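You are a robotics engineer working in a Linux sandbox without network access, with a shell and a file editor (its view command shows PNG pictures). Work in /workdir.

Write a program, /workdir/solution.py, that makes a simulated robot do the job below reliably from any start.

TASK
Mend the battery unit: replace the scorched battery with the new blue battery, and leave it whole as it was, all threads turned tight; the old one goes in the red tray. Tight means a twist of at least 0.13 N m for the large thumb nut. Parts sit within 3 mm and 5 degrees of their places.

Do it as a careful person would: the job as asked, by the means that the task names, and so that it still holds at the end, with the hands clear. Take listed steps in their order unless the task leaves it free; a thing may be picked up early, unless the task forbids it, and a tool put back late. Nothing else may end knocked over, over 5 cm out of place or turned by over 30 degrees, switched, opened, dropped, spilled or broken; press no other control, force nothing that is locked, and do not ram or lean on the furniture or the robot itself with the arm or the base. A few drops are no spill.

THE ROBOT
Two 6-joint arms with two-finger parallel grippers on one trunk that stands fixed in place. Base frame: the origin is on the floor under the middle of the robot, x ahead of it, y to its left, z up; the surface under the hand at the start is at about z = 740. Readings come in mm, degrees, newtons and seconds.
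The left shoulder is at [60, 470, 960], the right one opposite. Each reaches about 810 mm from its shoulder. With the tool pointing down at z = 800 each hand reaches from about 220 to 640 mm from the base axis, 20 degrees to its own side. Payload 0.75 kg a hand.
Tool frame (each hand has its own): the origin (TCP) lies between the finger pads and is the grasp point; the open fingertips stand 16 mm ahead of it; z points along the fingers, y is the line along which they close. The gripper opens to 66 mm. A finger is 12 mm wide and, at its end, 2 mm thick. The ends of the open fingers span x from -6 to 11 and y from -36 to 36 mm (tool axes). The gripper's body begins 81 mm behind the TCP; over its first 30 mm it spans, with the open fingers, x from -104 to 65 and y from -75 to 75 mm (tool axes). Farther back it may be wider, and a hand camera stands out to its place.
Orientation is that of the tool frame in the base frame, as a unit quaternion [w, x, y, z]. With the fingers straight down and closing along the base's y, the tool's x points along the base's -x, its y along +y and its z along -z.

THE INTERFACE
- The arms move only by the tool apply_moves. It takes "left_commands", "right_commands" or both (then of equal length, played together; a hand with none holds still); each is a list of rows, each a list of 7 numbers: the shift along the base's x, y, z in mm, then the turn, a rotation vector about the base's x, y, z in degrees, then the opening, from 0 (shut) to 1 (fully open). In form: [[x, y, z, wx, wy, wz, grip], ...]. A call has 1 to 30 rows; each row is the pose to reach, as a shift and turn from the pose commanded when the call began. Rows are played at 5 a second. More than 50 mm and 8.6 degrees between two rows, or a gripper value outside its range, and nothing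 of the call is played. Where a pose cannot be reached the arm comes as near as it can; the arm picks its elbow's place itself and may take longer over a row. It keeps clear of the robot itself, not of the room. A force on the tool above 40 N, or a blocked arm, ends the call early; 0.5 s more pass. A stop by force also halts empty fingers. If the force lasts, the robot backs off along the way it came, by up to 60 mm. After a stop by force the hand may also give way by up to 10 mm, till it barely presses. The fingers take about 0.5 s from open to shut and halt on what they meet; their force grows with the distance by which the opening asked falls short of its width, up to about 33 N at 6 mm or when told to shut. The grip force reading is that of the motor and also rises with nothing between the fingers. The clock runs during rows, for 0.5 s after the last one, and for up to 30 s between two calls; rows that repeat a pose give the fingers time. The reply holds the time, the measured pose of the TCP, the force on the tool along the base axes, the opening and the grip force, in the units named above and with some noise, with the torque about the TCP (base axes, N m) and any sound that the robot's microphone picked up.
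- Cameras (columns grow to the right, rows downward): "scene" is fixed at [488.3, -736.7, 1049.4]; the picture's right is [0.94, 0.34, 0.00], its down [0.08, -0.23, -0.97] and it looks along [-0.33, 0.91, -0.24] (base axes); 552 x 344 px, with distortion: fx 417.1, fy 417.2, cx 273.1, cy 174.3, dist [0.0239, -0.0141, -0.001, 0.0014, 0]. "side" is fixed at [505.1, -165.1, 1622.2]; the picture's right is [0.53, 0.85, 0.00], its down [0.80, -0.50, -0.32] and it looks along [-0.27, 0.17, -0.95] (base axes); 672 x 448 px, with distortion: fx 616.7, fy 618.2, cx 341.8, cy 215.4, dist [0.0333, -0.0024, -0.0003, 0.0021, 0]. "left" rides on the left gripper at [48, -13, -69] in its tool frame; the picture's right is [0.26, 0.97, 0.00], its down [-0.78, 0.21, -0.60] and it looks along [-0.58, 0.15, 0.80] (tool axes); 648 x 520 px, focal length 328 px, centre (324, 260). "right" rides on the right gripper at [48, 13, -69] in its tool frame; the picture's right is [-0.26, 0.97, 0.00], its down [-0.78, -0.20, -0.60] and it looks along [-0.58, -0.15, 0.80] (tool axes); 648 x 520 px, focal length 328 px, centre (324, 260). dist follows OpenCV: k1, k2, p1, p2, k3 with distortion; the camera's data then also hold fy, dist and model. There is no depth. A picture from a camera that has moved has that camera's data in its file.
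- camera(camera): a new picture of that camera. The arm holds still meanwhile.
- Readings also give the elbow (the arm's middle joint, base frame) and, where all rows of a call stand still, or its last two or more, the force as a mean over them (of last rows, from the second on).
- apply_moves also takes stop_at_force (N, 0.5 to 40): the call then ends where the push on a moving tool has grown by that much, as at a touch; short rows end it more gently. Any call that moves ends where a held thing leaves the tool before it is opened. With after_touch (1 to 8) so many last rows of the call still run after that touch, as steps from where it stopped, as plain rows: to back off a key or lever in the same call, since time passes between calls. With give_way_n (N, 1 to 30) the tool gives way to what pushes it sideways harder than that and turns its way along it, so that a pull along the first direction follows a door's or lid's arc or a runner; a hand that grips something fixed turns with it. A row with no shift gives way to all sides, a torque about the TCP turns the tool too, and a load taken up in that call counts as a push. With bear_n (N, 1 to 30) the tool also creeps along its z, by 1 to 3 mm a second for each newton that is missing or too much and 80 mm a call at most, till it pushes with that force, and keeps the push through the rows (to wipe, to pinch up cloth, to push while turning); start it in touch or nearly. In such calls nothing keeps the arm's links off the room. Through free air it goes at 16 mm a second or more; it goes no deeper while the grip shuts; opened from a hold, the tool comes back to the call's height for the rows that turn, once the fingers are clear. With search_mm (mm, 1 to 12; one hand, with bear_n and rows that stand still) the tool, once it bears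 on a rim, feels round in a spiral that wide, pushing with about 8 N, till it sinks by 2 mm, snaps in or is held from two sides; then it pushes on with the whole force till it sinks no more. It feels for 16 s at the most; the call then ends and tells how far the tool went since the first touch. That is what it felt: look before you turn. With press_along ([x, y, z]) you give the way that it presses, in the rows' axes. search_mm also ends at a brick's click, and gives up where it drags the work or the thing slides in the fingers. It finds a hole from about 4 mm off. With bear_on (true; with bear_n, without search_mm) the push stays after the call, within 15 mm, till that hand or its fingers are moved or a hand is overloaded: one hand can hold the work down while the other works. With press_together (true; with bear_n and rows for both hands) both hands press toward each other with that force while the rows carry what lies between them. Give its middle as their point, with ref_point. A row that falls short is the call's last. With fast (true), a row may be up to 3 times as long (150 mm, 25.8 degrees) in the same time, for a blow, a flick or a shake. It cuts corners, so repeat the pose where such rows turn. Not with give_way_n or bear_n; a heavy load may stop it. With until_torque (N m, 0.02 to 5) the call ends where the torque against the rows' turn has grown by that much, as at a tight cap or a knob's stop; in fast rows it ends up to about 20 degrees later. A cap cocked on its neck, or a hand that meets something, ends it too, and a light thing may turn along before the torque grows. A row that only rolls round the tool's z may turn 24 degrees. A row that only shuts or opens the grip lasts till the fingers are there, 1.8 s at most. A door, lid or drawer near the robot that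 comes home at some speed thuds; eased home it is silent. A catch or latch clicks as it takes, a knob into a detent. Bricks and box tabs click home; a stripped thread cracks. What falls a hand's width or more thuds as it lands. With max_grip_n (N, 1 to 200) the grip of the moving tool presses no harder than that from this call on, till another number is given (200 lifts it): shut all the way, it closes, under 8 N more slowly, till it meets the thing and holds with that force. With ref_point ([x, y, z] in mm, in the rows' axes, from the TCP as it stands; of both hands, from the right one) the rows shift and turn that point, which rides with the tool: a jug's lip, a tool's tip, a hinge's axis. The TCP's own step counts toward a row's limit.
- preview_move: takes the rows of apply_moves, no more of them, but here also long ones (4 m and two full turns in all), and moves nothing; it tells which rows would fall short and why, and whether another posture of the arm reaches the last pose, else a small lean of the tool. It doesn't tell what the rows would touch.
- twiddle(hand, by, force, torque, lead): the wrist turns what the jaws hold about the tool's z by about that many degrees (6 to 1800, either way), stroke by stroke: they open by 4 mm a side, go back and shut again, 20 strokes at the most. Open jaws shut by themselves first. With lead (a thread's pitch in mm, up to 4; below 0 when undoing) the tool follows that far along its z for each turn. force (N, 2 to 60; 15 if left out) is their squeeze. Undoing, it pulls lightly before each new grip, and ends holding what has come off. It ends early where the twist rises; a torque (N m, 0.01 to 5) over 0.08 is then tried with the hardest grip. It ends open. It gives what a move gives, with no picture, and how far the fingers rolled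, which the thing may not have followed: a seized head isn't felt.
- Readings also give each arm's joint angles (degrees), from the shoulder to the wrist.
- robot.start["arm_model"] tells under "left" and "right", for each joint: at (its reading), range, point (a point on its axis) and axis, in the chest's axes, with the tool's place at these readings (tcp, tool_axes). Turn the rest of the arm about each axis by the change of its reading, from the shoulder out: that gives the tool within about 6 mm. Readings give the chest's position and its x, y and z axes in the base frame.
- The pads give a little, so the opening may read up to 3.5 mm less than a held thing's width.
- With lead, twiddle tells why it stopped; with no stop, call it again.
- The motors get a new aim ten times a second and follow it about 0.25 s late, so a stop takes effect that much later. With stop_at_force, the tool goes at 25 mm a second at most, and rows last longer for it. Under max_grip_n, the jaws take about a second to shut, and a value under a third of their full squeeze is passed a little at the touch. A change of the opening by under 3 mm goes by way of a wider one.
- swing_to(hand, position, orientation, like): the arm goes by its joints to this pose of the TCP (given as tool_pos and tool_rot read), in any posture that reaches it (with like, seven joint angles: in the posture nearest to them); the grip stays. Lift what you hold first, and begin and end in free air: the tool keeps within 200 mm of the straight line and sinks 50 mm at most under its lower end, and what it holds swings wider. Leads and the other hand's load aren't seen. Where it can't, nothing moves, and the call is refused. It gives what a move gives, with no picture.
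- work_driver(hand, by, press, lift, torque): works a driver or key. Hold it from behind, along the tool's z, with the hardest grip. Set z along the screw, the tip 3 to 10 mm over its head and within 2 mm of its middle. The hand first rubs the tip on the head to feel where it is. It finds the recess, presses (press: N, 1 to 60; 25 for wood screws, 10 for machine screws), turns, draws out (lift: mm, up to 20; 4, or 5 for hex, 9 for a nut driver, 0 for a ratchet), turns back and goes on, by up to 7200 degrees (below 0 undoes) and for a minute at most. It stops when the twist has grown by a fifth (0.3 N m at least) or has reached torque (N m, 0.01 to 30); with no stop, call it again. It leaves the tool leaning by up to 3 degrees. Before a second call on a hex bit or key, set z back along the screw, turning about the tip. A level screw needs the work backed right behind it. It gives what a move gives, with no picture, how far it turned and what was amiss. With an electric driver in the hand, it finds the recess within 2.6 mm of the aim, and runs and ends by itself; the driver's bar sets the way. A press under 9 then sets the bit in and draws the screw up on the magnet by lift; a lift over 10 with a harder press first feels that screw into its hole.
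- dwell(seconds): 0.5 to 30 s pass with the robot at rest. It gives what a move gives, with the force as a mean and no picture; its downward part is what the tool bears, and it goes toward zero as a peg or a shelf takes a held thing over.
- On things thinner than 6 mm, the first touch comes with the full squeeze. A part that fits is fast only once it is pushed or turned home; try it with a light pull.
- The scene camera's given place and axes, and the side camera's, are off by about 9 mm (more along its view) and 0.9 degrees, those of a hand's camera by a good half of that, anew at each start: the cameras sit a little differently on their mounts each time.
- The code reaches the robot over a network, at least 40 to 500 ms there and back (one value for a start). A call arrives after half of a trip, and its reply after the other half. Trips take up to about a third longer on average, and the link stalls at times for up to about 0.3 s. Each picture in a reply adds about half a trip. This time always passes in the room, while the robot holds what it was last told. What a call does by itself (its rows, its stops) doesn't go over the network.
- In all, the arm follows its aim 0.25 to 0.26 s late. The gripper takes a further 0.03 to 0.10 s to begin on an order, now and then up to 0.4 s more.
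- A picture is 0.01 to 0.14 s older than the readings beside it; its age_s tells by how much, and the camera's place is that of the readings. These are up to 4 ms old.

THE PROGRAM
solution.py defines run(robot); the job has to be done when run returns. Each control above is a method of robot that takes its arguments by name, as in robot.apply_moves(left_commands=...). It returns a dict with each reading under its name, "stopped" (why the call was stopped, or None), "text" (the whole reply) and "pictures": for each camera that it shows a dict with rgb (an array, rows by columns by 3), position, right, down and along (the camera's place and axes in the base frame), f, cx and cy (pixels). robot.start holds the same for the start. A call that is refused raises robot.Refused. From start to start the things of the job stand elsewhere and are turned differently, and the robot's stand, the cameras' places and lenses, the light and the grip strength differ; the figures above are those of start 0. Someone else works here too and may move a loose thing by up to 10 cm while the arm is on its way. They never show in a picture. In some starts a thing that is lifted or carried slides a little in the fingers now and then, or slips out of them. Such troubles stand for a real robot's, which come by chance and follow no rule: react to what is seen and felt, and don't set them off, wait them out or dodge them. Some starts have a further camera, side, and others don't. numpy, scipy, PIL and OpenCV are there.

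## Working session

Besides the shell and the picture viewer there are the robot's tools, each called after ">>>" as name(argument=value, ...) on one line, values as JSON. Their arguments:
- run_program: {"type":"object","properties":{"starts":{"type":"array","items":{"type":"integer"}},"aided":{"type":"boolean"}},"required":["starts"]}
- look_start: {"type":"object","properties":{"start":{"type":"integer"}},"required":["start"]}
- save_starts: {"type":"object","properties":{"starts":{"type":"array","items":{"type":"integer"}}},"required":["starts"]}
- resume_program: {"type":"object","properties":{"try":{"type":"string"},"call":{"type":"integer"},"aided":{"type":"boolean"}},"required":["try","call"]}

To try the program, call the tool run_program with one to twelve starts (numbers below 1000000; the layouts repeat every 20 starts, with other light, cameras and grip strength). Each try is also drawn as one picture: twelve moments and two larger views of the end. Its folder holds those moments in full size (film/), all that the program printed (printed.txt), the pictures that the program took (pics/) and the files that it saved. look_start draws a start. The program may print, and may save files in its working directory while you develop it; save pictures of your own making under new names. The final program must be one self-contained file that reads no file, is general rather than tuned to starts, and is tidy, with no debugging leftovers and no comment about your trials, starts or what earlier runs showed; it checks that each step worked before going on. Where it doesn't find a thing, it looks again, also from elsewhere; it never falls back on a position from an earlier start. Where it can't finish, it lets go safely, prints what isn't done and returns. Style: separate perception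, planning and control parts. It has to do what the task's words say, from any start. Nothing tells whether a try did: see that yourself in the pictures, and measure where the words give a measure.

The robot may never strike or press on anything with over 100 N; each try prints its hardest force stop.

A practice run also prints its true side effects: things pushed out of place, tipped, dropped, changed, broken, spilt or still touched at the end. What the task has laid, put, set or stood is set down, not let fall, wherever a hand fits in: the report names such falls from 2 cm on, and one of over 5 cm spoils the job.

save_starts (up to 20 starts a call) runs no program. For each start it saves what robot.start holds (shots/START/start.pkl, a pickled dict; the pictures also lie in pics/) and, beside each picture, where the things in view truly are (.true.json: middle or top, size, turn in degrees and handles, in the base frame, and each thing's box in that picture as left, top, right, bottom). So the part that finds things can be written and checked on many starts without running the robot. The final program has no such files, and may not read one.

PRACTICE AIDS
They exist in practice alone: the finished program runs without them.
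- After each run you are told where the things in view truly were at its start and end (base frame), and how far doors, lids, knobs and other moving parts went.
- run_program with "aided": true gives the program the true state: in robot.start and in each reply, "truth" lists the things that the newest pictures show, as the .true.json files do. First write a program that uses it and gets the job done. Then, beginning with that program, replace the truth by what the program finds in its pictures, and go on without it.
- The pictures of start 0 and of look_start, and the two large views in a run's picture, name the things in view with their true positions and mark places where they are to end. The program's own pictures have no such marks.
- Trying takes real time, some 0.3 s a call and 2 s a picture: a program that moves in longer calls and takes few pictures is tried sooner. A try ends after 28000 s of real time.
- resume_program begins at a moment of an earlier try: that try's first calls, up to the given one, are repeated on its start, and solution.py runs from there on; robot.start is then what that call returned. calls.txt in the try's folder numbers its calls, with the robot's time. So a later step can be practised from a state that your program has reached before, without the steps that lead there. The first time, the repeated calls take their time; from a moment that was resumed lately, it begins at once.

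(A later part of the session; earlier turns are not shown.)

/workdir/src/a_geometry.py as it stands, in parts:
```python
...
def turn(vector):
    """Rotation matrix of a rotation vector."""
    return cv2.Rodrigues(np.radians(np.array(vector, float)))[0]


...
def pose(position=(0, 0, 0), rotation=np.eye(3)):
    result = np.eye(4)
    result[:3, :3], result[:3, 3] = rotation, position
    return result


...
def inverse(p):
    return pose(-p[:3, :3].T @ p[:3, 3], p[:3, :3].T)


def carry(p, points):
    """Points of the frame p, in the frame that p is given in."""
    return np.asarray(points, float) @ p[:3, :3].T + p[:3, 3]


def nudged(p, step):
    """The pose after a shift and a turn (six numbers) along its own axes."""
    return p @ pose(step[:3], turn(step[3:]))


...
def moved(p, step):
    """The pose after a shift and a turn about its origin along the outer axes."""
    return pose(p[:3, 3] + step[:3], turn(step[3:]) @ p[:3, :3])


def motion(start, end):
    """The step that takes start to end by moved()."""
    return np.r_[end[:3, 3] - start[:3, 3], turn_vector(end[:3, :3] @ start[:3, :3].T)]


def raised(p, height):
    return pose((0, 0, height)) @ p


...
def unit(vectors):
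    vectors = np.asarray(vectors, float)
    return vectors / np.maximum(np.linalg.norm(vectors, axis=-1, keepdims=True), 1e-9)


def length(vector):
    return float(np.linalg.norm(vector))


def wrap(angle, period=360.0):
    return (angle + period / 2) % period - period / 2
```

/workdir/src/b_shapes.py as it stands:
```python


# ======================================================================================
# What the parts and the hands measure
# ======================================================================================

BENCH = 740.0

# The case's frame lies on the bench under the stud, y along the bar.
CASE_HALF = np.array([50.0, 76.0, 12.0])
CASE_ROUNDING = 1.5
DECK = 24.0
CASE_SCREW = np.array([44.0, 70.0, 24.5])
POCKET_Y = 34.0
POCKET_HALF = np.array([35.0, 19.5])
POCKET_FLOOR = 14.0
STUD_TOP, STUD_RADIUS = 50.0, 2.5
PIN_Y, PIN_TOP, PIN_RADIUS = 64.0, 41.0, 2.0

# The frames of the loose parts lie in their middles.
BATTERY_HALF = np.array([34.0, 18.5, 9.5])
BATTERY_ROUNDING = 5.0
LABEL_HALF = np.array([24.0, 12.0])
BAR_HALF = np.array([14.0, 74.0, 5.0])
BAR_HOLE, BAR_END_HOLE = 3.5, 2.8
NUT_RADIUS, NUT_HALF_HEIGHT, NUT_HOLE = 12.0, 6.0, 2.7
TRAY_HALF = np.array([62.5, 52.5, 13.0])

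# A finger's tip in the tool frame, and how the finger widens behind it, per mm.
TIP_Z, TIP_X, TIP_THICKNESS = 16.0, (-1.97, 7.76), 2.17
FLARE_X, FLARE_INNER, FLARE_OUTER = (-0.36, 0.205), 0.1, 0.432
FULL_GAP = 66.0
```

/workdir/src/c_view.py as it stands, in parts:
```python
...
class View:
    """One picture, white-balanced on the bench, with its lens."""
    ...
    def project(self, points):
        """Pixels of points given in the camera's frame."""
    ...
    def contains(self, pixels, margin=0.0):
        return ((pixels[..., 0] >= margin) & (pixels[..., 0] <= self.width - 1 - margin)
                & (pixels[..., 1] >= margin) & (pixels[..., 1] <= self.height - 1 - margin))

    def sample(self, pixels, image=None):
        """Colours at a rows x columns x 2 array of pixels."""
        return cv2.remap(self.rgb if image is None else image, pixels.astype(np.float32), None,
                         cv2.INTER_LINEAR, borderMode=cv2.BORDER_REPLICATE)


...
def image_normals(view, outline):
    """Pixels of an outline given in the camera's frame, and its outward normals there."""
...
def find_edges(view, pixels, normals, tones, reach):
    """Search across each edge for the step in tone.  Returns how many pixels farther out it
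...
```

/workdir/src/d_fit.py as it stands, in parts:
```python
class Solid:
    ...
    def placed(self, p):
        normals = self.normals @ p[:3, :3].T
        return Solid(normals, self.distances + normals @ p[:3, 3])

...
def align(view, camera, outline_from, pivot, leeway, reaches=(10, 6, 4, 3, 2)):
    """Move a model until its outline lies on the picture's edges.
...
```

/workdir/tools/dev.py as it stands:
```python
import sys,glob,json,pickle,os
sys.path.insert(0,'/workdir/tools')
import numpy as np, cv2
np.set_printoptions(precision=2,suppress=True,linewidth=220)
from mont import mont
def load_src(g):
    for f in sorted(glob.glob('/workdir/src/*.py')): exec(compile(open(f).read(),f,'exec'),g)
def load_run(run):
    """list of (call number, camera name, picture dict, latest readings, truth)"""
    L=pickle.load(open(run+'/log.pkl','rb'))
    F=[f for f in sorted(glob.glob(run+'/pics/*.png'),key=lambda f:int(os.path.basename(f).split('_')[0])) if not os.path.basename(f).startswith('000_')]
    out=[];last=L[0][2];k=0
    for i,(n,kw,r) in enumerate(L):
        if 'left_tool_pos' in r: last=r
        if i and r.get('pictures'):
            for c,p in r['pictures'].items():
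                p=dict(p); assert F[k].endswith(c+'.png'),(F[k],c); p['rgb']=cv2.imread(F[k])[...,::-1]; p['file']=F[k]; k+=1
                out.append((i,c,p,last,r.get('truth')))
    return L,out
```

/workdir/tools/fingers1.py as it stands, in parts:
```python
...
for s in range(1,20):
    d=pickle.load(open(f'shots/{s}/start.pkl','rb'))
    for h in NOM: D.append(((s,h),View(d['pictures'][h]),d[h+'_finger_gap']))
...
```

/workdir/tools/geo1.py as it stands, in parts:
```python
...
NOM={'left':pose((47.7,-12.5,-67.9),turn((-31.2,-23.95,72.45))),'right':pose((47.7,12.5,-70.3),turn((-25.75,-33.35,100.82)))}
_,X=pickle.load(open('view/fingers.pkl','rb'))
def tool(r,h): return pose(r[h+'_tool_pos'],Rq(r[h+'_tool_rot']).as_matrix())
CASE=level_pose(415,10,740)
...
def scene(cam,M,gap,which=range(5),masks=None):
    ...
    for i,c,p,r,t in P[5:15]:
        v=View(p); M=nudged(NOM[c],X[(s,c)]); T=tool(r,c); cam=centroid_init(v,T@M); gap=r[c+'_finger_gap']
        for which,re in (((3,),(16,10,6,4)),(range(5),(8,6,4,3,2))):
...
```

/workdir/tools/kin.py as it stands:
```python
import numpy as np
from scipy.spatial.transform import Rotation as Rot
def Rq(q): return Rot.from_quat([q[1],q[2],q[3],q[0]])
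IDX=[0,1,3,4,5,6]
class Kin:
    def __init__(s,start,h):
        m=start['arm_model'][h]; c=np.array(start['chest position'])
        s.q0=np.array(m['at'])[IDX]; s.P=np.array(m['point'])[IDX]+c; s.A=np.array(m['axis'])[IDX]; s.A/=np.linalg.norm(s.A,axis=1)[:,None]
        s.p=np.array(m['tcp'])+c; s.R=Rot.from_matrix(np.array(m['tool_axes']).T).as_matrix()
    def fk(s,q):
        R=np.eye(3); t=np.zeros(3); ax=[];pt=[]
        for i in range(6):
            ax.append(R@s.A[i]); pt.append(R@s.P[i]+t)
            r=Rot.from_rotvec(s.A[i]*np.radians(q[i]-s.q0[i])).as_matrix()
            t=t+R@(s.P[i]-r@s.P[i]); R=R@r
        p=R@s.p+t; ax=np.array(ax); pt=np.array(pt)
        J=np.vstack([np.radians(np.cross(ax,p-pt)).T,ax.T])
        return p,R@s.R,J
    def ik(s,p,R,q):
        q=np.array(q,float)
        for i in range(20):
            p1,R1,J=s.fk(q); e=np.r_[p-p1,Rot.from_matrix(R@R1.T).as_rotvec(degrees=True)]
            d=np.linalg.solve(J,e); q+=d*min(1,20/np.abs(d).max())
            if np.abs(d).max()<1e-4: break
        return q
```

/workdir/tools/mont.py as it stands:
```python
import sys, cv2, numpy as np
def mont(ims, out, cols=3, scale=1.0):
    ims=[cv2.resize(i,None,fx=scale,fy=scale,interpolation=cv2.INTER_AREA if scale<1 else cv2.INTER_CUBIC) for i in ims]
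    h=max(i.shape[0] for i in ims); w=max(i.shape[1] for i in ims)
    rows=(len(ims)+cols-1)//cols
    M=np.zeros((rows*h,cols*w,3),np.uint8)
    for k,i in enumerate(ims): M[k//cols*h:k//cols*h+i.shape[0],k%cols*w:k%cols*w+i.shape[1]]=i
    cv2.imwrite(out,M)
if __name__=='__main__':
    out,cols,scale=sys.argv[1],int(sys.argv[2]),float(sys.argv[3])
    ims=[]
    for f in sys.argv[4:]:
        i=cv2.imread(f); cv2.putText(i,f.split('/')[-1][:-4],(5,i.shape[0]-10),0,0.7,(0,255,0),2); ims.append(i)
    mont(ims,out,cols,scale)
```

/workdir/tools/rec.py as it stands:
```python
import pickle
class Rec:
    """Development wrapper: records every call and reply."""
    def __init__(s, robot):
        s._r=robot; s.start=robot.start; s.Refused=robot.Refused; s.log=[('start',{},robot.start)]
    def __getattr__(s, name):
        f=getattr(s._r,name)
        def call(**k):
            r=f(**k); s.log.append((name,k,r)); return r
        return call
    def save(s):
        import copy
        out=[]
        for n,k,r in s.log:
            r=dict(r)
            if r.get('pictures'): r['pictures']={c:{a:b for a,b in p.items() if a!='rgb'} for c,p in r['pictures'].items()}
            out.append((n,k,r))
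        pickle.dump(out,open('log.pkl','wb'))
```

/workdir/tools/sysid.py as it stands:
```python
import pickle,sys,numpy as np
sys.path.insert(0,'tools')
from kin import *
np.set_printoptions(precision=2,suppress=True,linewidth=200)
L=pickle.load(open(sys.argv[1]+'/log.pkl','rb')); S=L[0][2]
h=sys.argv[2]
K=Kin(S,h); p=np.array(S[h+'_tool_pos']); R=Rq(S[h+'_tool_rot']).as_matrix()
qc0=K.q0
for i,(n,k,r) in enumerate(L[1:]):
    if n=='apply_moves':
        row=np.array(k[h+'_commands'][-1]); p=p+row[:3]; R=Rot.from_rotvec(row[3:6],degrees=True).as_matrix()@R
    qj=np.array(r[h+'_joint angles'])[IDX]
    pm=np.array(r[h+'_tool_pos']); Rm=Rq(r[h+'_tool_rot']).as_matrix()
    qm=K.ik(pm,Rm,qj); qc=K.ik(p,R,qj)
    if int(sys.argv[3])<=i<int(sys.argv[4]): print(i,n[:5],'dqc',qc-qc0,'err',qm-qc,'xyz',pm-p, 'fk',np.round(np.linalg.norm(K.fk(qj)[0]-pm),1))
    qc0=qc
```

View /workdir/view/a.jpg

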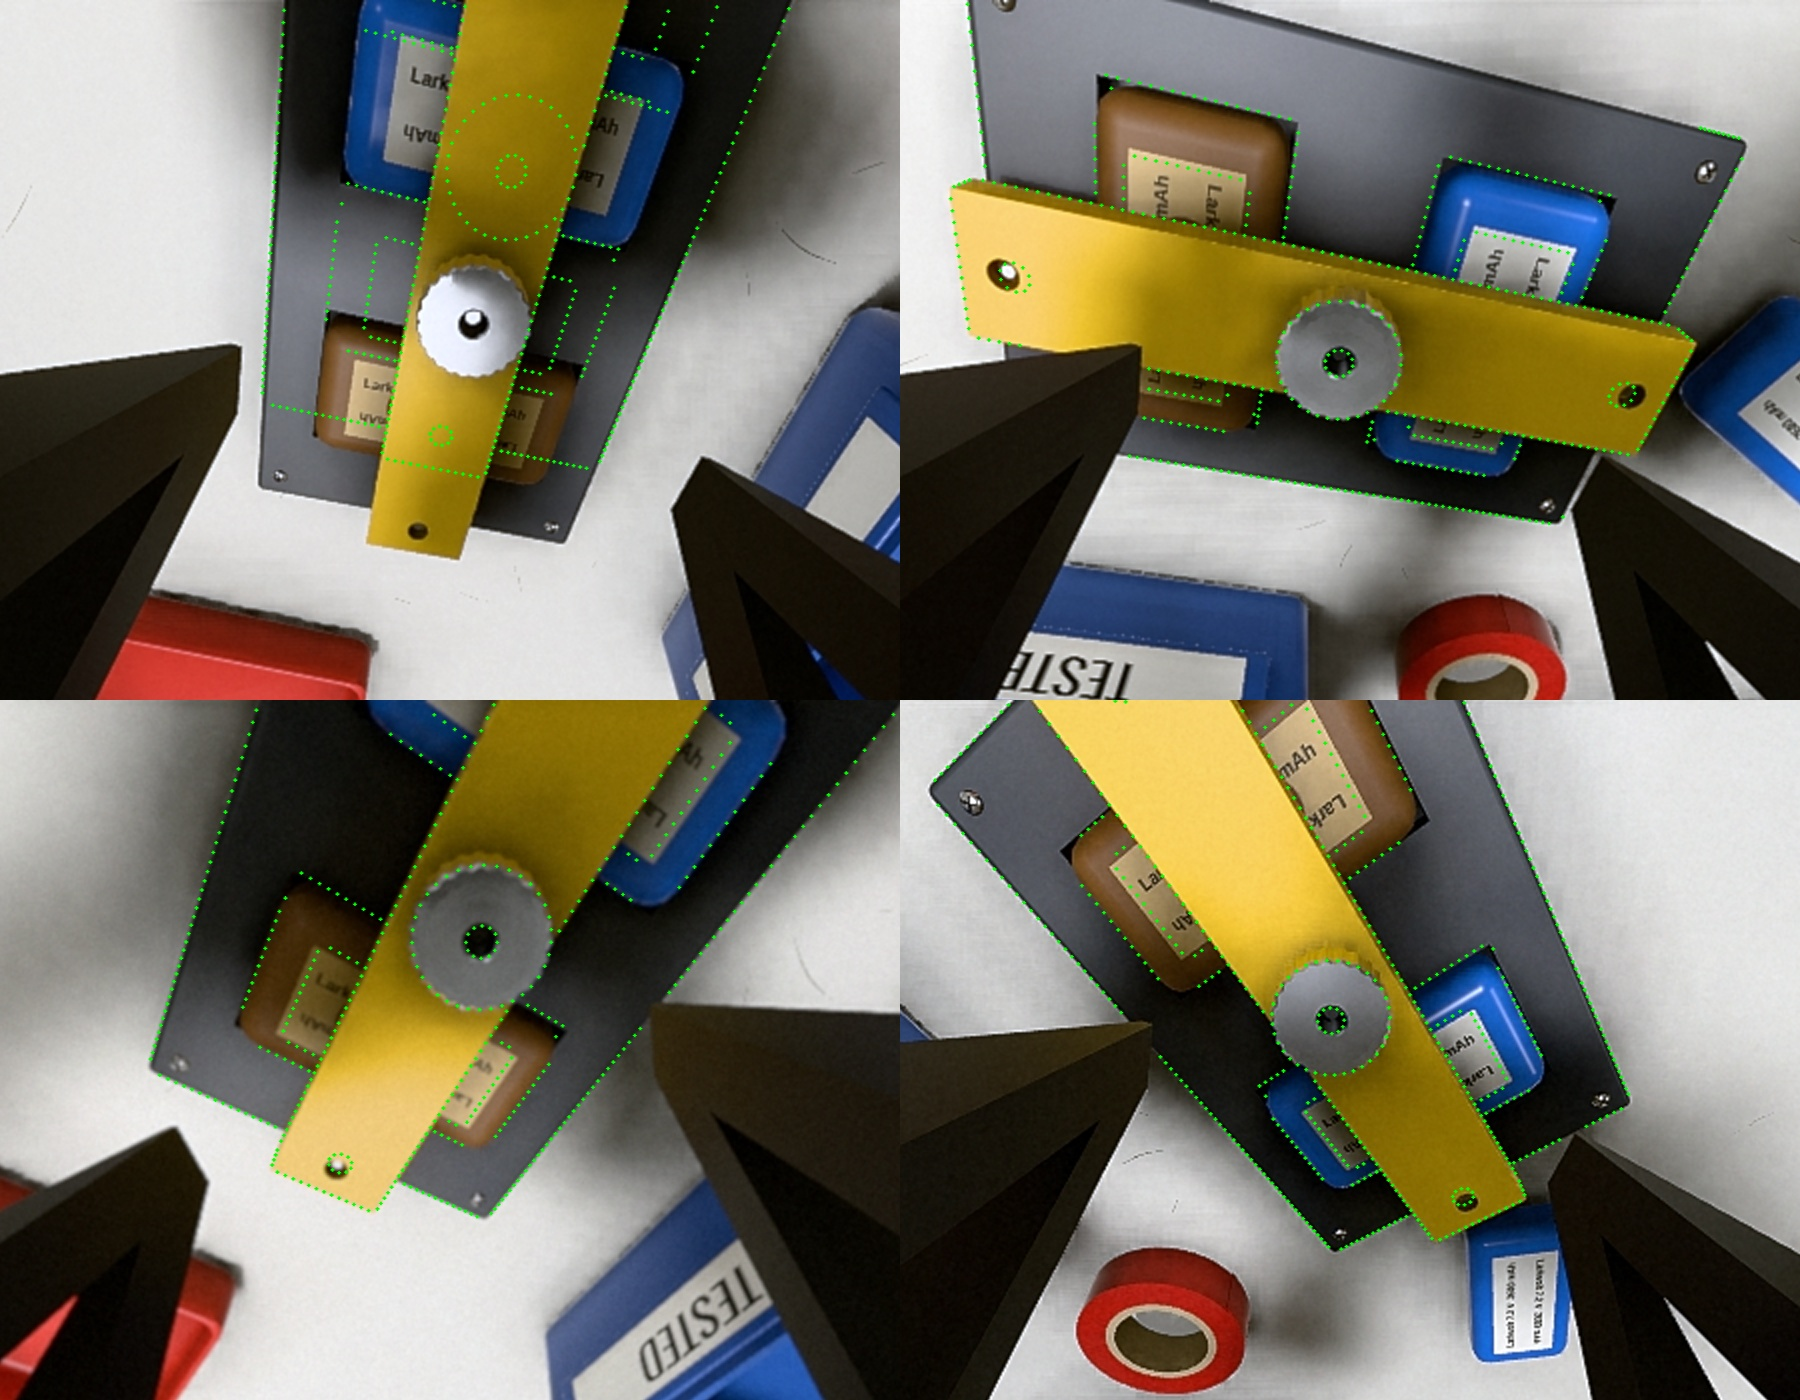

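```bash
cd /workdir; sed -i 's/cam=centroid_init(v,T@M)/cam=T@M/' tools/geo1.py; sed -i 's/PIN_Y, PIN_TOP, PIN_RADIUS = 64.0/PIN_Y, PIN_TOP, PIN_RADIUS = 66.0/; s/LABEL_HALF = np.array(\[24.0, 12.0\])/LABEL_HALF = np.array([25.5, 11.7])/' src/b_shapes.py; python3 tools/geo1.py | cut -c1-130 | awk 'NR%5==1'
cat > tools/geo2.py <<'E'
import geo1 as G
from geo1 import *
OUT=pickle.load(open('view/geo.pkl','rb'))
L,P=load_run('runs/004_start0')
V=[[View(p),cam,M,gap] for p,cam,M,gap in OUT]
for i,c,p,r,t in P[15:16]+P[20:21]:
    M=nudged(NOM[c],X[(0,c)]); V.append([View(p),tool(r,c)@M,M,r[c+'_finger_gap']])
PAR=[('DECK',None),('CASE_HALF',0),('CASE_HALF',1),('CASE_ROUNDING',None),('POCKET_HALF',0),('POCKET_HALF',1),('POCKET_Y',None),('BATTERY_HALF',0),('BATTERY_HALF',1),('BATTERY_ROUNDING',None),('LABEL_HALF',0),('LABEL_HALF',1),('PIN_Y',None),('BAR_END_HOLE',None),('NUT_RADIUS',None),('NUT_HOLE',None),('BAR_HALF',0)]
def add(k,d):
    n,i=PAR[k]
    if i is None: setattr(G,n,getattr(G,n)+d)
    else: getattr(G,n)[i]+=d
for k in range(len(PAR)): add(k,0.013*(k%3+1))
for it in range(8):
    H=np.eye(len(PAR))/4; b=np.zeros(len(PAR)); sup=[]
    for e in V:
        v,cam,M,gap=e
        f=align(v,cam,lambda S:scene(inverse(S)@cam,M,gap).placed(S),CASE@pose((0,0,40)),[10,10,10,4,4,4],(16,12,8,6,4,3,2) if it==0 else (3,2)); cam=e[1]=inverse(f.shift)@cam; sup.append(f.support)
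        if f.support<.6: continue
        masks={}; o=scene(cam,M,gap,masks=masks); oc=o.placed(inverse(cam)); px,n=image_normals(v,oc); d,w=find_edges(v,px,n,oc.tone,3)
        w=w*o.trust*v.contains(px,5)/(1+(d/1.0)**2)**2; J=[]
        for k in range(len(PAR)):
            add(k,1e-5); o2=scene(cam,M,gap,masks=masks); add(k,-1e-5)
            J.append(((v.project(carry(inverse(cam),o2.points))-px)*n).sum(1)/1e-5)
        for s in np.eye(6): J.append(((v.project(carry(inverse(nudged(cam,s*1e-4)),o.points))-px)*n).sum(1)/1e-4)
        J=np.array(J).T; A=J.T@(J*w[:,None]); g=J.T@(w*d); m=len(PAR); Ki=A[:m,m:]@np.linalg.inv(A[m:,m:])
        H+=A[:m,:m]-Ki@A[m:,:m]; b+=g[:m]-Ki@g[m:]
    s=np.linalg.solve(H,b)
    for k in range(len(PAR)): add(k,s[k])
print(np.array(sup))
for (n,i),sd in zip(PAR,np.sqrt(np.diag(np.linalg.inv(H)))): print(n,i,np.round(getattr(G,n) if i is None else getattr(G,n)[i],2),round(sd,2))
E
time python3 tools/geo2.py
```

```text
0 15 left 0.93 480 d [-0.78 -0.02 -0.58  0.25 -0.32 -2.84] dq [ 0.22 -0.13  0.37 -0.45 -0.19 -2.61] q [ 52.  57.  35.   1.  89. -3
0 28 right 0.92 388 d [ 0.25  2.44  0.65 -1.43 -2.15 -0.24] dq [ 0.99  0.99 -2.   -2.55  0.93  1.19] q [ 53.  59.  31.  -1.  91. 1
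20 15 left 0.92 498 d [-0.41  0.21 -0.47  0.16 -0.32 -2.65] dq [ 0.16 -0.22  0.51 -0.41 -0.32 -2.47] q [ 52.  57.  35.   1.  89. -
20 28 right 0.93 395 d [ 0.42  2.26 -0.07 -1.32 -2.02 -0.1 ] dq [ 0.91  0.91 -1.71 -2.38  0.7   1.01] q [ 53.  60.  31.  -1.  91. 
[0.98 0.98 0.98 0.98 0.97 0.96 0.94 0.97 0.95 0.98 0.98 0.98 0.97 0.98 0.97 0.98 0.98 0.97 0.98 0.98 0.94 0.92]
DECK None 23.5 0.26
CASE_HALF 0 50.06 0.04
CASE_HALF 1 76.17 0.06
CASE_ROUNDING None 1.64 0.38
POCKET_HALF 0 34.81 2.0
POCKET_HALF 1 19.23 2.0
POCKET_Y None 34.08 0.02
BATTERY_HALF 0 34.02 0.04
BATTERY_HALF 1 18.46 0.04
BATTERY_ROUNDING None 6.07 0.13
LABEL_HALF 0 25.18 0.02
LABEL_HALF 1 11.12 0.02
PIN_Y None 66.1 0.05
BAR_END_HOLE None 2.86 0.03
NUT_RADIUS None 12.14 0.02
NUT_HOLE None 3.03 0.03
BAR_HALF 0 14.0 0.01
real	0m16.490s
user	0m16.397s
sys	0m0.095s
```

```bash
cd /workdir; cat > tools/sysid2.py <<'E'
from dev import *
from kin import *
L=pickle.load(open(sys.argv[1]+'/log.pkl','rb')); S=L[0][2]
for h in ('left','right'):
    K=Kin(S,h); p=np.array(S[h+'_tool_pos']); R=Rq(S[h+'_tool_rot']).as_matrix(); E=[];T=[];DQ=[];DC=[];q0=c0=K.q0
    for i,(n,k,r) in enumerate(L[1:]):
        if h+'_tool_pos' not in r: continue
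        if n=='apply_moves' and h+'_commands' in k:
            row=np.array(k[h+'_commands'][-1]); p=p+row[:3]; R=Rot.from_rotvec(row[3:6],degrees=True).as_matrix()@R
        qj=np.array(r[h+'_joint angles'])[IDX]
        qm=K.ik(np.array(r[h+'_tool_pos']),Rq(r[h+'_tool_rot']).as_matrix(),qj); qc=K.ik(p,R,qj); J=K.fk(qm)[2]
        tau=np.degrees(J[:3].T)@np.array(r[h+'_wrist_force'])/1000+J[3:].T@np.array(r[h+'_ft_torque'])
        E.append(qm-qc);T.append(tau);DQ.append(qm-q0);DC.append(qc-c0);q0=qm;c0=qc
    E,T,DQ,DC=map(np.array,(E,T,DQ,DC))
    for j in range(6):
        a=np.polyfit(T[:,j],E[:,j],1); up=DQ[:,j]>.15; dn=DQ[:,j]<-.15
        print(h,j,'deg/Nm %.3f off %.2f res %.3f'%(*a,np.std(E[:,j]-np.polyval(a,T[:,j]))),'| up err %.2f±%.2f tau %.2f±%.2f  down err %.2f±%.2f tau %.2f±%.2f'%(E[up,j].mean(),E[up,j].std(),T[up,j].mean(),T[up,j].std(),E[dn,j].mean(),E[dn,j].std(),T[dn,j].mean(),T[dn,j].std()))
E
python3 tools/sysid2.py runs/003_start0; python3 tools/sysid2.py runs/004_start20;  python3 tools/sysid.py runs/003_start0 left 102 135
```

```text
left 0 deg/Nm 0.086 off 0.05 res 0.137 | up err -0.04±0.09 tau 0.02±0.24  down err 0.14±0.13 tau 0.05±0.21
left 1 deg/Nm -0.124 off 0.14 res 0.743 | up err -0.70±0.21 tau 0.94±1.00  down err 0.91±0.25 tau -0.03±0.88
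left 2 deg/Nm 0.137 off 0.57 res 0.334 | up err 0.08±0.27 tau -3.58±0.98  down err 1.01±0.38 tau 3.35±1.02
left 3 deg/Nm 0.326 off -0.12 res 0.130 | up err -0.26±0.14 tau -0.08±0.11  down err 0.05±0.13 tau 0.09±0.08
left 4 deg/Nm -0.084 off -0.19 res 0.264 | up err -0.42±0.25 tau 1.44±1.51  down err 0.07±0.19 tau -1.92±1.62
left 5 deg/Nm 2.291 off 0.06 res 0.226 | up err -0.13±0.21 tau -0.02±0.03  down err 0.24±0.17 tau 0.01±0.03
right 0 deg/Nm 0.371 off -0.19 res 0.176 | up err -0.34±0.13 tau -0.12±0.21  down err -0.04±0.17 tau 0.13±0.21
right 1 deg/Nm 0.221 off -0.50 res 0.631 | up err -1.09±0.14 tau 0.13±0.92  down err 0.26±0.28 tau 0.52±0.81
right 2 deg/Nm 0.159 off 0.79 res 0.252 | up err 0.33±0.22 tau -2.72±0.86  down err 1.24±0.26 tau 2.53±0.98
right 3 deg/Nm 0.342 off 0.35 res 0.158 | up err 0.28±0.20 tau -0.10±0.13  down err 0.53±0.19 tau 0.09±0.12
right 4 deg/Nm -0.074 off -0.14 res 0.280 | up err -0.33±0.22 tau 0.52±1.30  down err 0.06±0.26 tau -0.82±1.34
right 5 deg/Nm -0.403 off -0.44 res 0.243 | up err -0.55±0.20 tau -0.01±0.04  down err -0.31±0.26 tau -0.00±0.04
left 0 deg/Nm -0.546 off -0.23 res 0.257 | up err 0.14±0.20 tau -0.12±0.21  down err -0.13±0.20 tau -0.02±0.15
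left 1 deg/Nm 0.189 off -0.56 res 0.917 | up err -0.82±1.60 tau 1.88±0.91  down err -0.65±0.93 tau 1.10±1.57
left 2 deg/Nm 0.239 off 0.74 res 1.434 | up err 0.44±1.24 tau 0.38±2.83  down err 2.17±2.65 tau 3.32±1.05
left 3 deg/Nm 0.675 off 0.28 res 0.491 | up err 0.34±0.47 tau -0.07±0.13  down err -0.55±0.52 tau -0.03±0.15
left 4 deg/Nm -0.044 off -0.12 res 0.930 | up err -1.13±1.75 tau 2.18±1.63  down err 0.33±1.02 tau 0.52±2.18
left 5 deg/Nm 1.353 off -0.28 res 0.303 | up err -0.06±0.26 tau -0.02±0.03  down err -0.08±0.36 tau 0.03±0.01
right 0 deg/Nm 2.973 off -1.80 res 2.424 | up err -2.68±1.46 tau 0.19±0.22  down err -3.87±3.61 tau -0.17±0.42
right 1 deg/Nm 1.782 off -2.82 res 3.613 | up err -4.55±3.41 tau -0.36±1.04  down err -6.37±4.11 tau -0.62±0.96
right 2 deg/Nm -0.843 off 2.78 res 7.381 | up err 10.81±9.38 tau -3.57±0.95  down err 4.34±8.09 tau 0.47±1.69
right 3 deg/Nm 1.425 off 0.34 res 0.443 | up err 0.67±0.49 tau 0.06±0.15  down err -0.41±0.48 tau -0.04±0.12
right 4 deg/Nm 0.766 off 0.66 res 4.625 | up err 0.37±5.98 tau 0.76±1.94  down err -1.06±6.87 tau -2.09±2.06
right 5 deg/Nm -23.955 off 0.21 res 1.218 | up err 0.03±1.59 tau -0.00±0.03  down err -0.22±1.34 tau -0.00±0.03
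102 apply dqc [-0.   -0.18 -0.28 -0.    0.47  0.  ] err [ 0.11  0.7   0.89 -0.14 -0.36  0.16] xyz [ -3.    2.8 -10.5] fk 0.1
103 apply dqc [-0.   -0.18 -0.29 -0.    0.47  0.  ] err [ 0.08  0.86  0.68 -0.13 -0.15  0.12] xyz [ -2.7   2.8 -10.8] fk 0.4
104 apply dqc [-1.89 -3.91  6.05  1.97 -2.66  1.39] err [ 0.23  0.77  0.22 -0.3  -0.03  0.06] xyz [-1.94  0.79 -7.55] fk 0.6
105 dwell dqc [ 0.  0.  0.  0. -0.  0.] err [ 0.21  0.63  0.41 -0.22 -0.17  0.01] xyz [-2.24  0.99 -7.35] fk 0.4
106 apply dqc [ 3.33  3.8  -4.77 -1.43  1.5   0.93] err [-0.04 -1.01  1.41  0.04 -0.55  0.16] xyz [-2.34  3.32  1.64] fk 0.2
107 apply dqc [-0.47 -1.12  0.4  -0.05 -0.2  -1.66] err [ 0.06  0.17  0.92 -0.08 -0.3  -0.1 ] xyz [-2.58  2.78 -6.1 ] fk 0.4
108 apply dqc [-0.85 -2.91  2.68 -0.81  1.92 -0.77] err [ 0.18  0.41  0.58 -0.09 -0.58  0.29] xyz [-1.71  0.16 -6.26] fk 0.5
109 apply dqc [  0.66  15.46 -26.77   1.04  12.89  -2.7 ] err [ 0.   -1.18  1.8  -0.24 -0.72  0.24] xyz [-1.69  3.35  1.85] fk 0.5
110 dwell dqc [ 0.  0. -0.  0.  0.  0.] err [ 0.   -1.14  1.71 -0.24 -0.67  0.24] xyz [-1.59  3.25  1.95] fk 0.2
111 apply dqc [ -9.67 -14.91  25.01   4.59 -16.68  -5.61] err [-0.05  0.97  0.09 -0.16  0.07  0.31] xyz [-0.5   1.69 -9.  ] fk 0.8
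112 apply dqc [ 5.29  7.86 -6.23 -6.89 -0.51  1.48] err [-0.17 -0.73  1.17  0.15 -0.33 -0.16] xyz [-1.8   3.44  0.6 ] fk 0.8
113 apply dqc [ 3.95 -3.95  2.94  1.41  4.4   7.16] err [ 0.06  0.95  0.04 -0.09 -0.42  0.03] xyz [-0.   -0.29 -8.45] fk 0.2
114 apply dqc [ 0.63 -2.24  2.78  1.98 -2.29 -0.36] err [-0.07  1.1  -0.34 -0.23  0.34  0.23] xyz [ 0.7   1.33 -7.81] fk 0.7
115 dwell dqc [ 0. -0.  0. -0. -0.  0.] err [-0.05  1.05 -0.24 -0.23  0.28  0.25] xyz [ 0.4   1.43 -7.91] fk 0.3
116 apply dqc [-2.38  1.28 -2.55 -2.34  3.43 -2.56] err [ 0.07 -0.27  0.29  0.23 -0.04  0.18] xyz [-1.74 -0.15  0.82] fk 0.4
117 apply dqc [ 1.16  0.48 -0.06  0.78 -0.9   2.81] err [-0.02 -0.43  0.15 -0.29  0.65 -0.25] xyz [-0.81  2.72  2.93] fk 0.3
118 apply dqc [ 0.87  4.87  1.31 -2.1  -8.11  4.46] err [-0.03 -0.73  0.03 -0.05  0.2   0.06] xyz [ 0.62 -0.03  6.3 ] fk 0.3
119 apply dqc [ 0.56 -1.36 -1.87  1.27  5.17 -3.74] err [ 0.12  0.63  1.34 -0.37 -0.7   0.55] xyz [ -3.34   4.46 -12.12] fk 0.2
120 dwell dqc [ 0.  0. -0. -0.  0. -0.] err [ 0.13  0.65  1.16 -0.37 -0.54  0.57] xyz [ -3.24   4.06 -11.42] fk 0.4
121 apply dqc [ -4.21   1.42 -12.59   1.16  13.03  -4.38] err [ 0.19 -0.77  2.63 -0.09 -1.6   0.19] xyz [-4.51  2.77 -6.6 ] fk 0.9
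122 apply dqc [ 2.89 -3.15  7.9   3.62 -5.23  3.64] err [ 0.02  1.02  0.35 -0.3  -0.36  0.12] xyz [ -0.19   1.51 -10.8 ] fk 0.4
123 apply dqc [ 6.03 -2.42 10.03 -6.98 -8.89  4.88] err [ 0.02  0.53  0.53 -0.1  -0.05 -0.03] xyz [-1.72  2.87 -7.02] fk 0.5
124 apply dqc [-10.75   4.05 -18.6    5.71  13.82 -10.7 ] err [-0.21 -1.02  1.8   0.1  -0.9   0.09] xyz [-1.54  3.73 -0.1 ] fk 0.4
125 dwell dqc [-0.  0. -0. -0.  0.  0.] err [-0.21 -0.99  1.73  0.1  -0.86  0.1 ] xyz [-1.44  3.63  0.  ] fk 0.6
126 apply dqc [ 5.23 -4.29 19.3  -3.24 -9.53  5.72] err [ 0.12  0.18  0.8   0.11 -0.24  0.08] xyz [-3.34  1.96 -5.2 ] fk 0.2
127 apply dqc [ 1.58  0.72 -2.42  1.39 -6.52  2.87] err [-0.06 -0.65  1.33 -0.11 -0.17 -0.3 ] xyz [-2.68  4.89 -1.16] fk 0.6
128 apply dqc [  0.51   6.38 -14.3    1.52  13.02  -3.61] err [-0.05 -0.42  0.46 -0.25 -0.25  0.45] xyz [0.63 1.44 1.44] fk 0.6
129 apply dqc [ 0.31 -0.95  4.88 -0.72 -4.45  1.23] err [-0.14  0.47 -0.03  0.03  0.06 -0.15] xyz [ 0.49  1.18 -4.02] fk 0.6
130 dwell dqc [ 0.  0.  0.  0. -0.  0.] err [-0.14  0.53 -0.03  0.05  0.16 -0.16] xyz [ 0.19  1.48 -4.52] fk 0.4
131 apply dqc [-2.43 -5.78  8.01 -2.03 -4.07  0.32] err [-0.02  1.07 -0.05  0.06  0.05 -0.12] xyz [-0.77  0.87 -9.  ] fk 0.6
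132 apply dqc [ 4.42 -4.88  4.03 -1.51 -4.07  6.39] err [ 0.19  1.35 -0.7  -0.04  0.53 -0.12] xyz [-0.82 -1.39 -8.07] fk 0.4
133 apply dqc [ -7.37   4.02  -3.58   4.58   2.31 -10.72] err [ 0.1  -1.22  1.95 -0.54 -0.92  0.48] xyz [-2.93  4.63  0.52] fk 0.8
134 apply dqc [ 2.9  -8.8  14.53 -1.88 -5.55  0.64] err [ 0.02  0.73  0.07  0.01 -0.02  0.02] xyz [-0.84  0.7  -6.1 ] fk 0.1
```

```bash
cd /workdir; cat > tools/ortho.py <<'E'
from dev import *
load_src(globals())
ims=[]
for s,z in ((12,740),(12,860),(9,740),(9,860)):
    d=pickle.load(open(f'shots/{s}/start.pkl','rb')); v=View(d['pictures']['side'])
    xs=np.arange(600,50,-1.); ys=np.arange(400,-400,-1.)
    P=np.stack([*np.meshgrid(xs,ys,indexing='ij'),np.full((len(xs),len(ys)),z)],-1)
    im=(np.clip(v.sample(v.project(carry(inverse(v.stated_pose),P))),0,1)[...,::-1]**.6*255).astype(np.uint8).copy()
    for x in range(100,600,50): cv2.line(im,(0,600-x),(800,600-x),(0,200,0),1) if x<=350 else 0; cv2.putText(im,str(x),(0,600-x),0,.5,(0,0,255),1)
    ims.append(im)
mont(ims,'view/a.jpg',2,.8)
E
python3 tools/ortho.py
```

```text
(no output)
```

View /workdir/view/a.jpg

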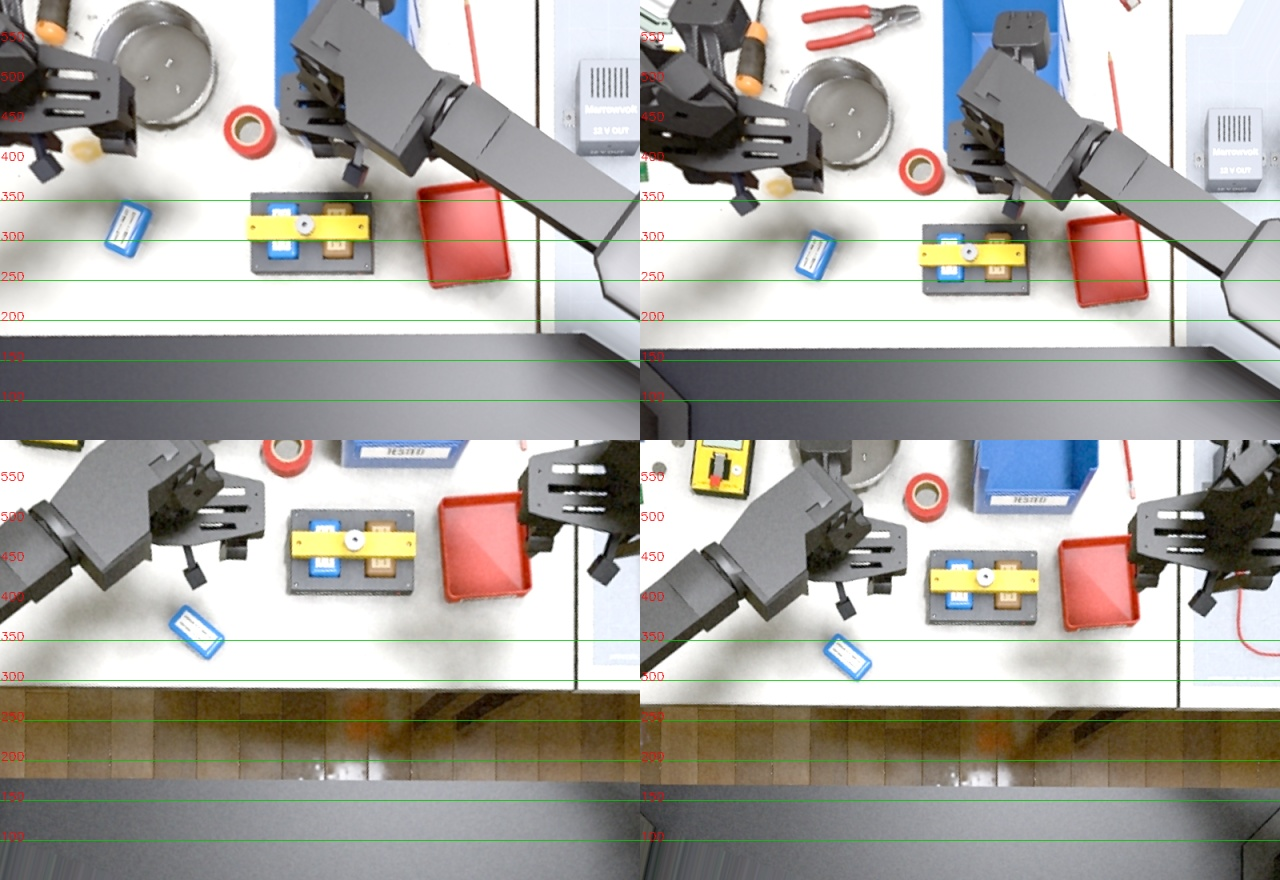

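```bash
cd /workdir; python3 - <<'E'
import re
s=open('src/b_shapes.py').read()
s=s.replace('CASE_HALF = np.array([50.0, 76.0, 12.0])','CASE_HALF = np.array([50.05, 76.15, 11.8])').replace('DECK = 24.0','DECK = 23.6').replace('CASE_ROUNDING = 1.5','CASE_ROUNDING = 1.6')
s=s.replace('BATTERY_ROUNDING = 5.0','BATTERY_ROUNDING = 6.1').replace('[25.5, 11.7]','[25.2, 11.1]').replace('3.5, 2.8','3.5, 2.85').replace('12.0, 6.0, 2.7','12.1, 6.0, 3.0').replace('50.0, 2.5','50.0, 3.0').replace('[35.0, 19.5]','[34.8, 19.3]')
open('src/b_shapes.py','w').write(s)
E
cat > src/k_arm.py <<'E'


# ======================================================================================
# Control: the arms
# ======================================================================================

class Kinematics:
    """The six moving joints of one arm."""

    def __init__(self, start, side):
        model = start["arm_model"][side]
        chest = pose(start["chest position"], np.array(start["chest axes"], float).T)
        self.moving = [i for i, (low, high) in enumerate(model["range"]) if high > low]
        self.home = np.array(model["at"], float)[self.moving]
        self.limits = np.array(model["range"], float)[self.moving]
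        self.points = carry(chest, np.array(model["point"])[self.moving])
        self.axes = unit(np.array(model["axis"])[self.moving] @ chest[:3, :3].T)
        self.tool = chest @ pose(model["tcp"], Rotation.from_matrix(np.array(model["tool_axes"]).T).as_matrix())
        self.shoulder = self.points[1]
        self.span = length(self.points[2] - self.points[1]) + length(self.points[4] - self.points[2])
        self.hand_length = length(self.tool[:3, 3] - self.points[4])

    def forward(self, joints):
        """The tool's pose, and its motion per degree of each joint."""
        link, axes, points = np.eye(4), [], []
        for axis, point, angle in zip(self.axes, self.points, joints - self.home):
            axes.append(link[:3, :3] @ axis)
            points.append(carry(link, point))
            rotation = turn(axis * angle)
            link = link @ pose(point - rotation @ point, rotation)
        tool = link @ self.tool
        axes = np.array(axes)
        return tool, np.r_[np.radians(np.cross(axes, tool[:3, 3] - points)).T, axes.T]

    def solve(self, tool, joints):
        """Joint angles near the given ones for the tool's pose, or as near it as they get."""
        scale = np.array([1, 1, 1, 3, 3, 3.0])
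        for _ in range(40):
            reached, jacobian = self.forward(joints)
            a = jacobian * scale[:, None]
            step = np.linalg.solve(a.T @ a + 0.02 * np.eye(6), a.T @ (motion(reached, tool) * scale))
            joints = joints + step * min(1.0, 15 / max(np.abs(step).max(), 1e-9))
            joints[2] = max(joints[2], 8.0)
            if np.abs(step).max() < 0.005:
                break
        return joints

    def spare_reach(self, tool):
        """How much farther the arm could stretch when the tool has this pose."""
        return self.span - length(tool[:3, 3] - self.hand_length * tool[:3, 2] - self.shoulder)


class Rig:
    """The link to the robot; keeps the newest readings."""

    def __init__(self, robot):
        self.robot, self.readings = robot, robot.start

    def call(self, control, **arguments):
        reply = getattr(self.robot, control)(**arguments)
        if "left_tool_pos" in reply:
            self.readings = reply
        return reply


class Arm:
    """One arm.  Friction makes each joint trail its aim, so the aim is led by that much."""

    TRAIL = np.array([0.12, 0.8, 0.47, 0.14, 0.22, 0.15])
    SCATTER = np.array([0.08, 0.12, 0.14, 0.08, 0.1, 0.1])
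    MOUNTS = {"left": pose((47.7, -12.5, -67.9), turn((-31.2, -23.95, 72.45))),
              "right": pose((47.7, 12.5, -70.3), turn((-25.75, -33.35, 100.82)))}

    def __init__(self, rig, side):
        self.rig, self.side = rig, side
        self.kinematics = Kinematics(rig.robot.start, side)
        self.mount = self.MOUNTS[side]    # the camera in the tool frame
        self.error = np.zeros(6)          # true pose minus reading, as last seen
        self.lead = np.zeros(6)           # each joint's aim minus its angle
        self.grip = 1.0

    def reading(self, name):
        return self.rig.readings[f"{self.side}_{name}"]

    @property
    def joints(self):
        return np.array(self.reading("joint angles"), float)[self.kinematics.moving]

    @property
    def gap(self):
        return float(self.reading("finger_gap"))

    @property
    def read_pose(self):
        return pose(self.reading("tool_pos"), self.kinematics.forward(self.joints)[0][:3, :3])

    @property
    def tool(self):
        return moved(self.read_pose, self.error)

    def _play(self, aims, **options):
        """Send joint aims as rows, and note how far the joints then trail."""
        start, lead = self.joints, self.lead
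        origin = self.kinematics.forward(start + lead)[0]
        rows = [[*motion(origin, self.kinematics.forward(aim)[0]).tolist(), self.grip] for aim in aims]
        reply = self.rig.call("apply_moves", **{f"{self.side}_commands": rows}, **options)
        self.lead = np.clip(aims[-1] - self.joints, -1.3 * self.TRAIL, 1.3 * self.TRAIL)
        return reply

    def _led(self, path):
        """Aims that make the joints follow the path."""
        aims, lead, before = [], self.lead, self.joints
        for joints in path:
            change = joints - before
            going = np.abs(change) > 0.06
            pulling = lead * np.sign(change) > 0.7 * self.TRAIL
            lead = np.where(going & ~pulling, np.sign(change) * self.TRAIL, lead)
            before = np.where(going, joints, before)
            aims.append(before + lead)
        return aims

    def _path(self, target, stride):
        """Joint angles along the straight line to the target."""
        k, start = self.kinematics, self.joints
        first = k.forward(start)[0]
        last = moved(first, motion(self.tool, target))
        end = k.solve(last, start)
        end[5] = wrap(end[5])
        count = int(max(length(last[:3, 3] - first[:3, 3]) / stride, np.abs(end - start)[3:].max() / 6)) + 1
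        path = []
        for share in np.arange(1, count + 1) / count:
            between = start + share * (end - start)
            place = first[:3, 3] + share * (last[:3, 3] - first[:3, 3])
            path.append(k.solve(pose(place, k.forward(between)[0][:3, :3]), between))
        return path

    def travel(self, target, stride=25.0, **options):
        """Move in a straight line; returns why the move was stopped, or None."""
        path = self._path(target, stride)
        for first in range(0, len(path), 29):
            aims = self._led(path[first:first + 29])
            stopped = self._play(aims + aims[-1:], **options)["stopped"]
            if stopped:
                return stopped
        return None

    def settle(self, target, tolerance, tries=8):
        """Close in on the target, each time with those joints that are worth moving."""
        tolerance = np.array(tolerance, float)
        choices = [np.flatnonzero([n >> j & 1 for j in range(6)]) for n in range(1, 64)]
        for _ in range(tries):
            miss = motion(self.tool, target) / tolerance
            if np.abs(miss).max() < 1:
                return True
            jacobian = self.kinematics.forward(self.joints)[1] / tolerance[:, None]
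            best, change = np.inf, None
            for choice in choices:
                columns = jacobian[:, choice]
                step = np.linalg.solve(columns.T @ columns + 0.3 * np.eye(len(choice)), columns.T @ miss)
                cost = (np.sum((miss - columns @ step) ** 2) + 0.3 * step @ step
                        + np.sum((columns * self.SCATTER[choice]) ** 2))
                if cost < best and np.abs(step).min() > 0.06:
                    best, change = cost, np.zeros(6)
                    change[choice] = step
            if change is None:
                break
            self._play(self._led([self.joints + change]))
        return np.abs(motion(self.tool, target) / tolerance).max() < 1

    def set_grip(self, opening, **options):
        self.grip = float(np.clip(opening, 0.0, 1.0))
        return self._play([self.joints + self.lead] * 2, **options)
E
cat > tools/build.py <<'E'
"""build.py [test file]: solution.py = src + recorder (+ test);  build.py final: src alone"""
import sys,glob
s=''.join(open(f).read() for f in sorted(glob.glob('/workdir/src/*.py')))
if sys.argv[1:]!=['final']:
    if sys.argv[1:]: s+='\n\n'+open(sys.argv[1]).read()
    s+='''

_run=run
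def run(robot):
    import sys; sys.path.insert(0,'/workdir/tools')
    from rec import Rec
    np.set_printoptions(precision=2,suppress=True,linewidth=200)
    r=Rec(robot)
    try: _run(r)
    finally: r.save()
'''
open('/workdir/solution.py','w').write(s)
E
mkdir -p tests; cat > tests/t1.py <<'E'
DOWN=np.diag([-1.,1,-1])
def run(robot):
    rig=Rig(robot); A={h:Arm(rig,h) for h in ('left','right')}
    T={t['name']:t for t in robot.start['truth'] if 'centre' in t}
    c=np.array(T['large thumb nut']['centre'])+(0,0,80)
    h=max(A,key=lambda h:A[h].kinematics.spare_reach(pose(c,DOWN))); a=A[h]; o=A['left' if h=='right' else 'right']
    o.travel(pose((330,330*(1 if h=='right' else -1),1000),DOWN))
    rng=np.random.default_rng(1)
    for i in range(10):
        t=pose(c+rng.normal(size=3)*(4,4,4)+(-8,0,0),turn((0,0,rng.choice([0,0,60])))@DOWN)
        a.travel(raised(t,40)); a.travel(t,10); s=f'{h} {a.kinematics.spare_reach(t):.0f} travel {motion(t,a.tool)}'
        for k in range(8):
            n=len(robot.log); ok=a.settle(t,(.35,.35,1,.5,.5,.3),1)
            if ok: break
            s+=f' {motion(t,a.tool)[:3]}'
        print(s,'=>',k+1,ok,motion(t,a.tool))
        a.travel(raised(t,-12),3); print('      down',motion(raised(t,-12),a.tool))
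E
python3 tools/build.py tests/t1.py
```

```text
(no output)
```

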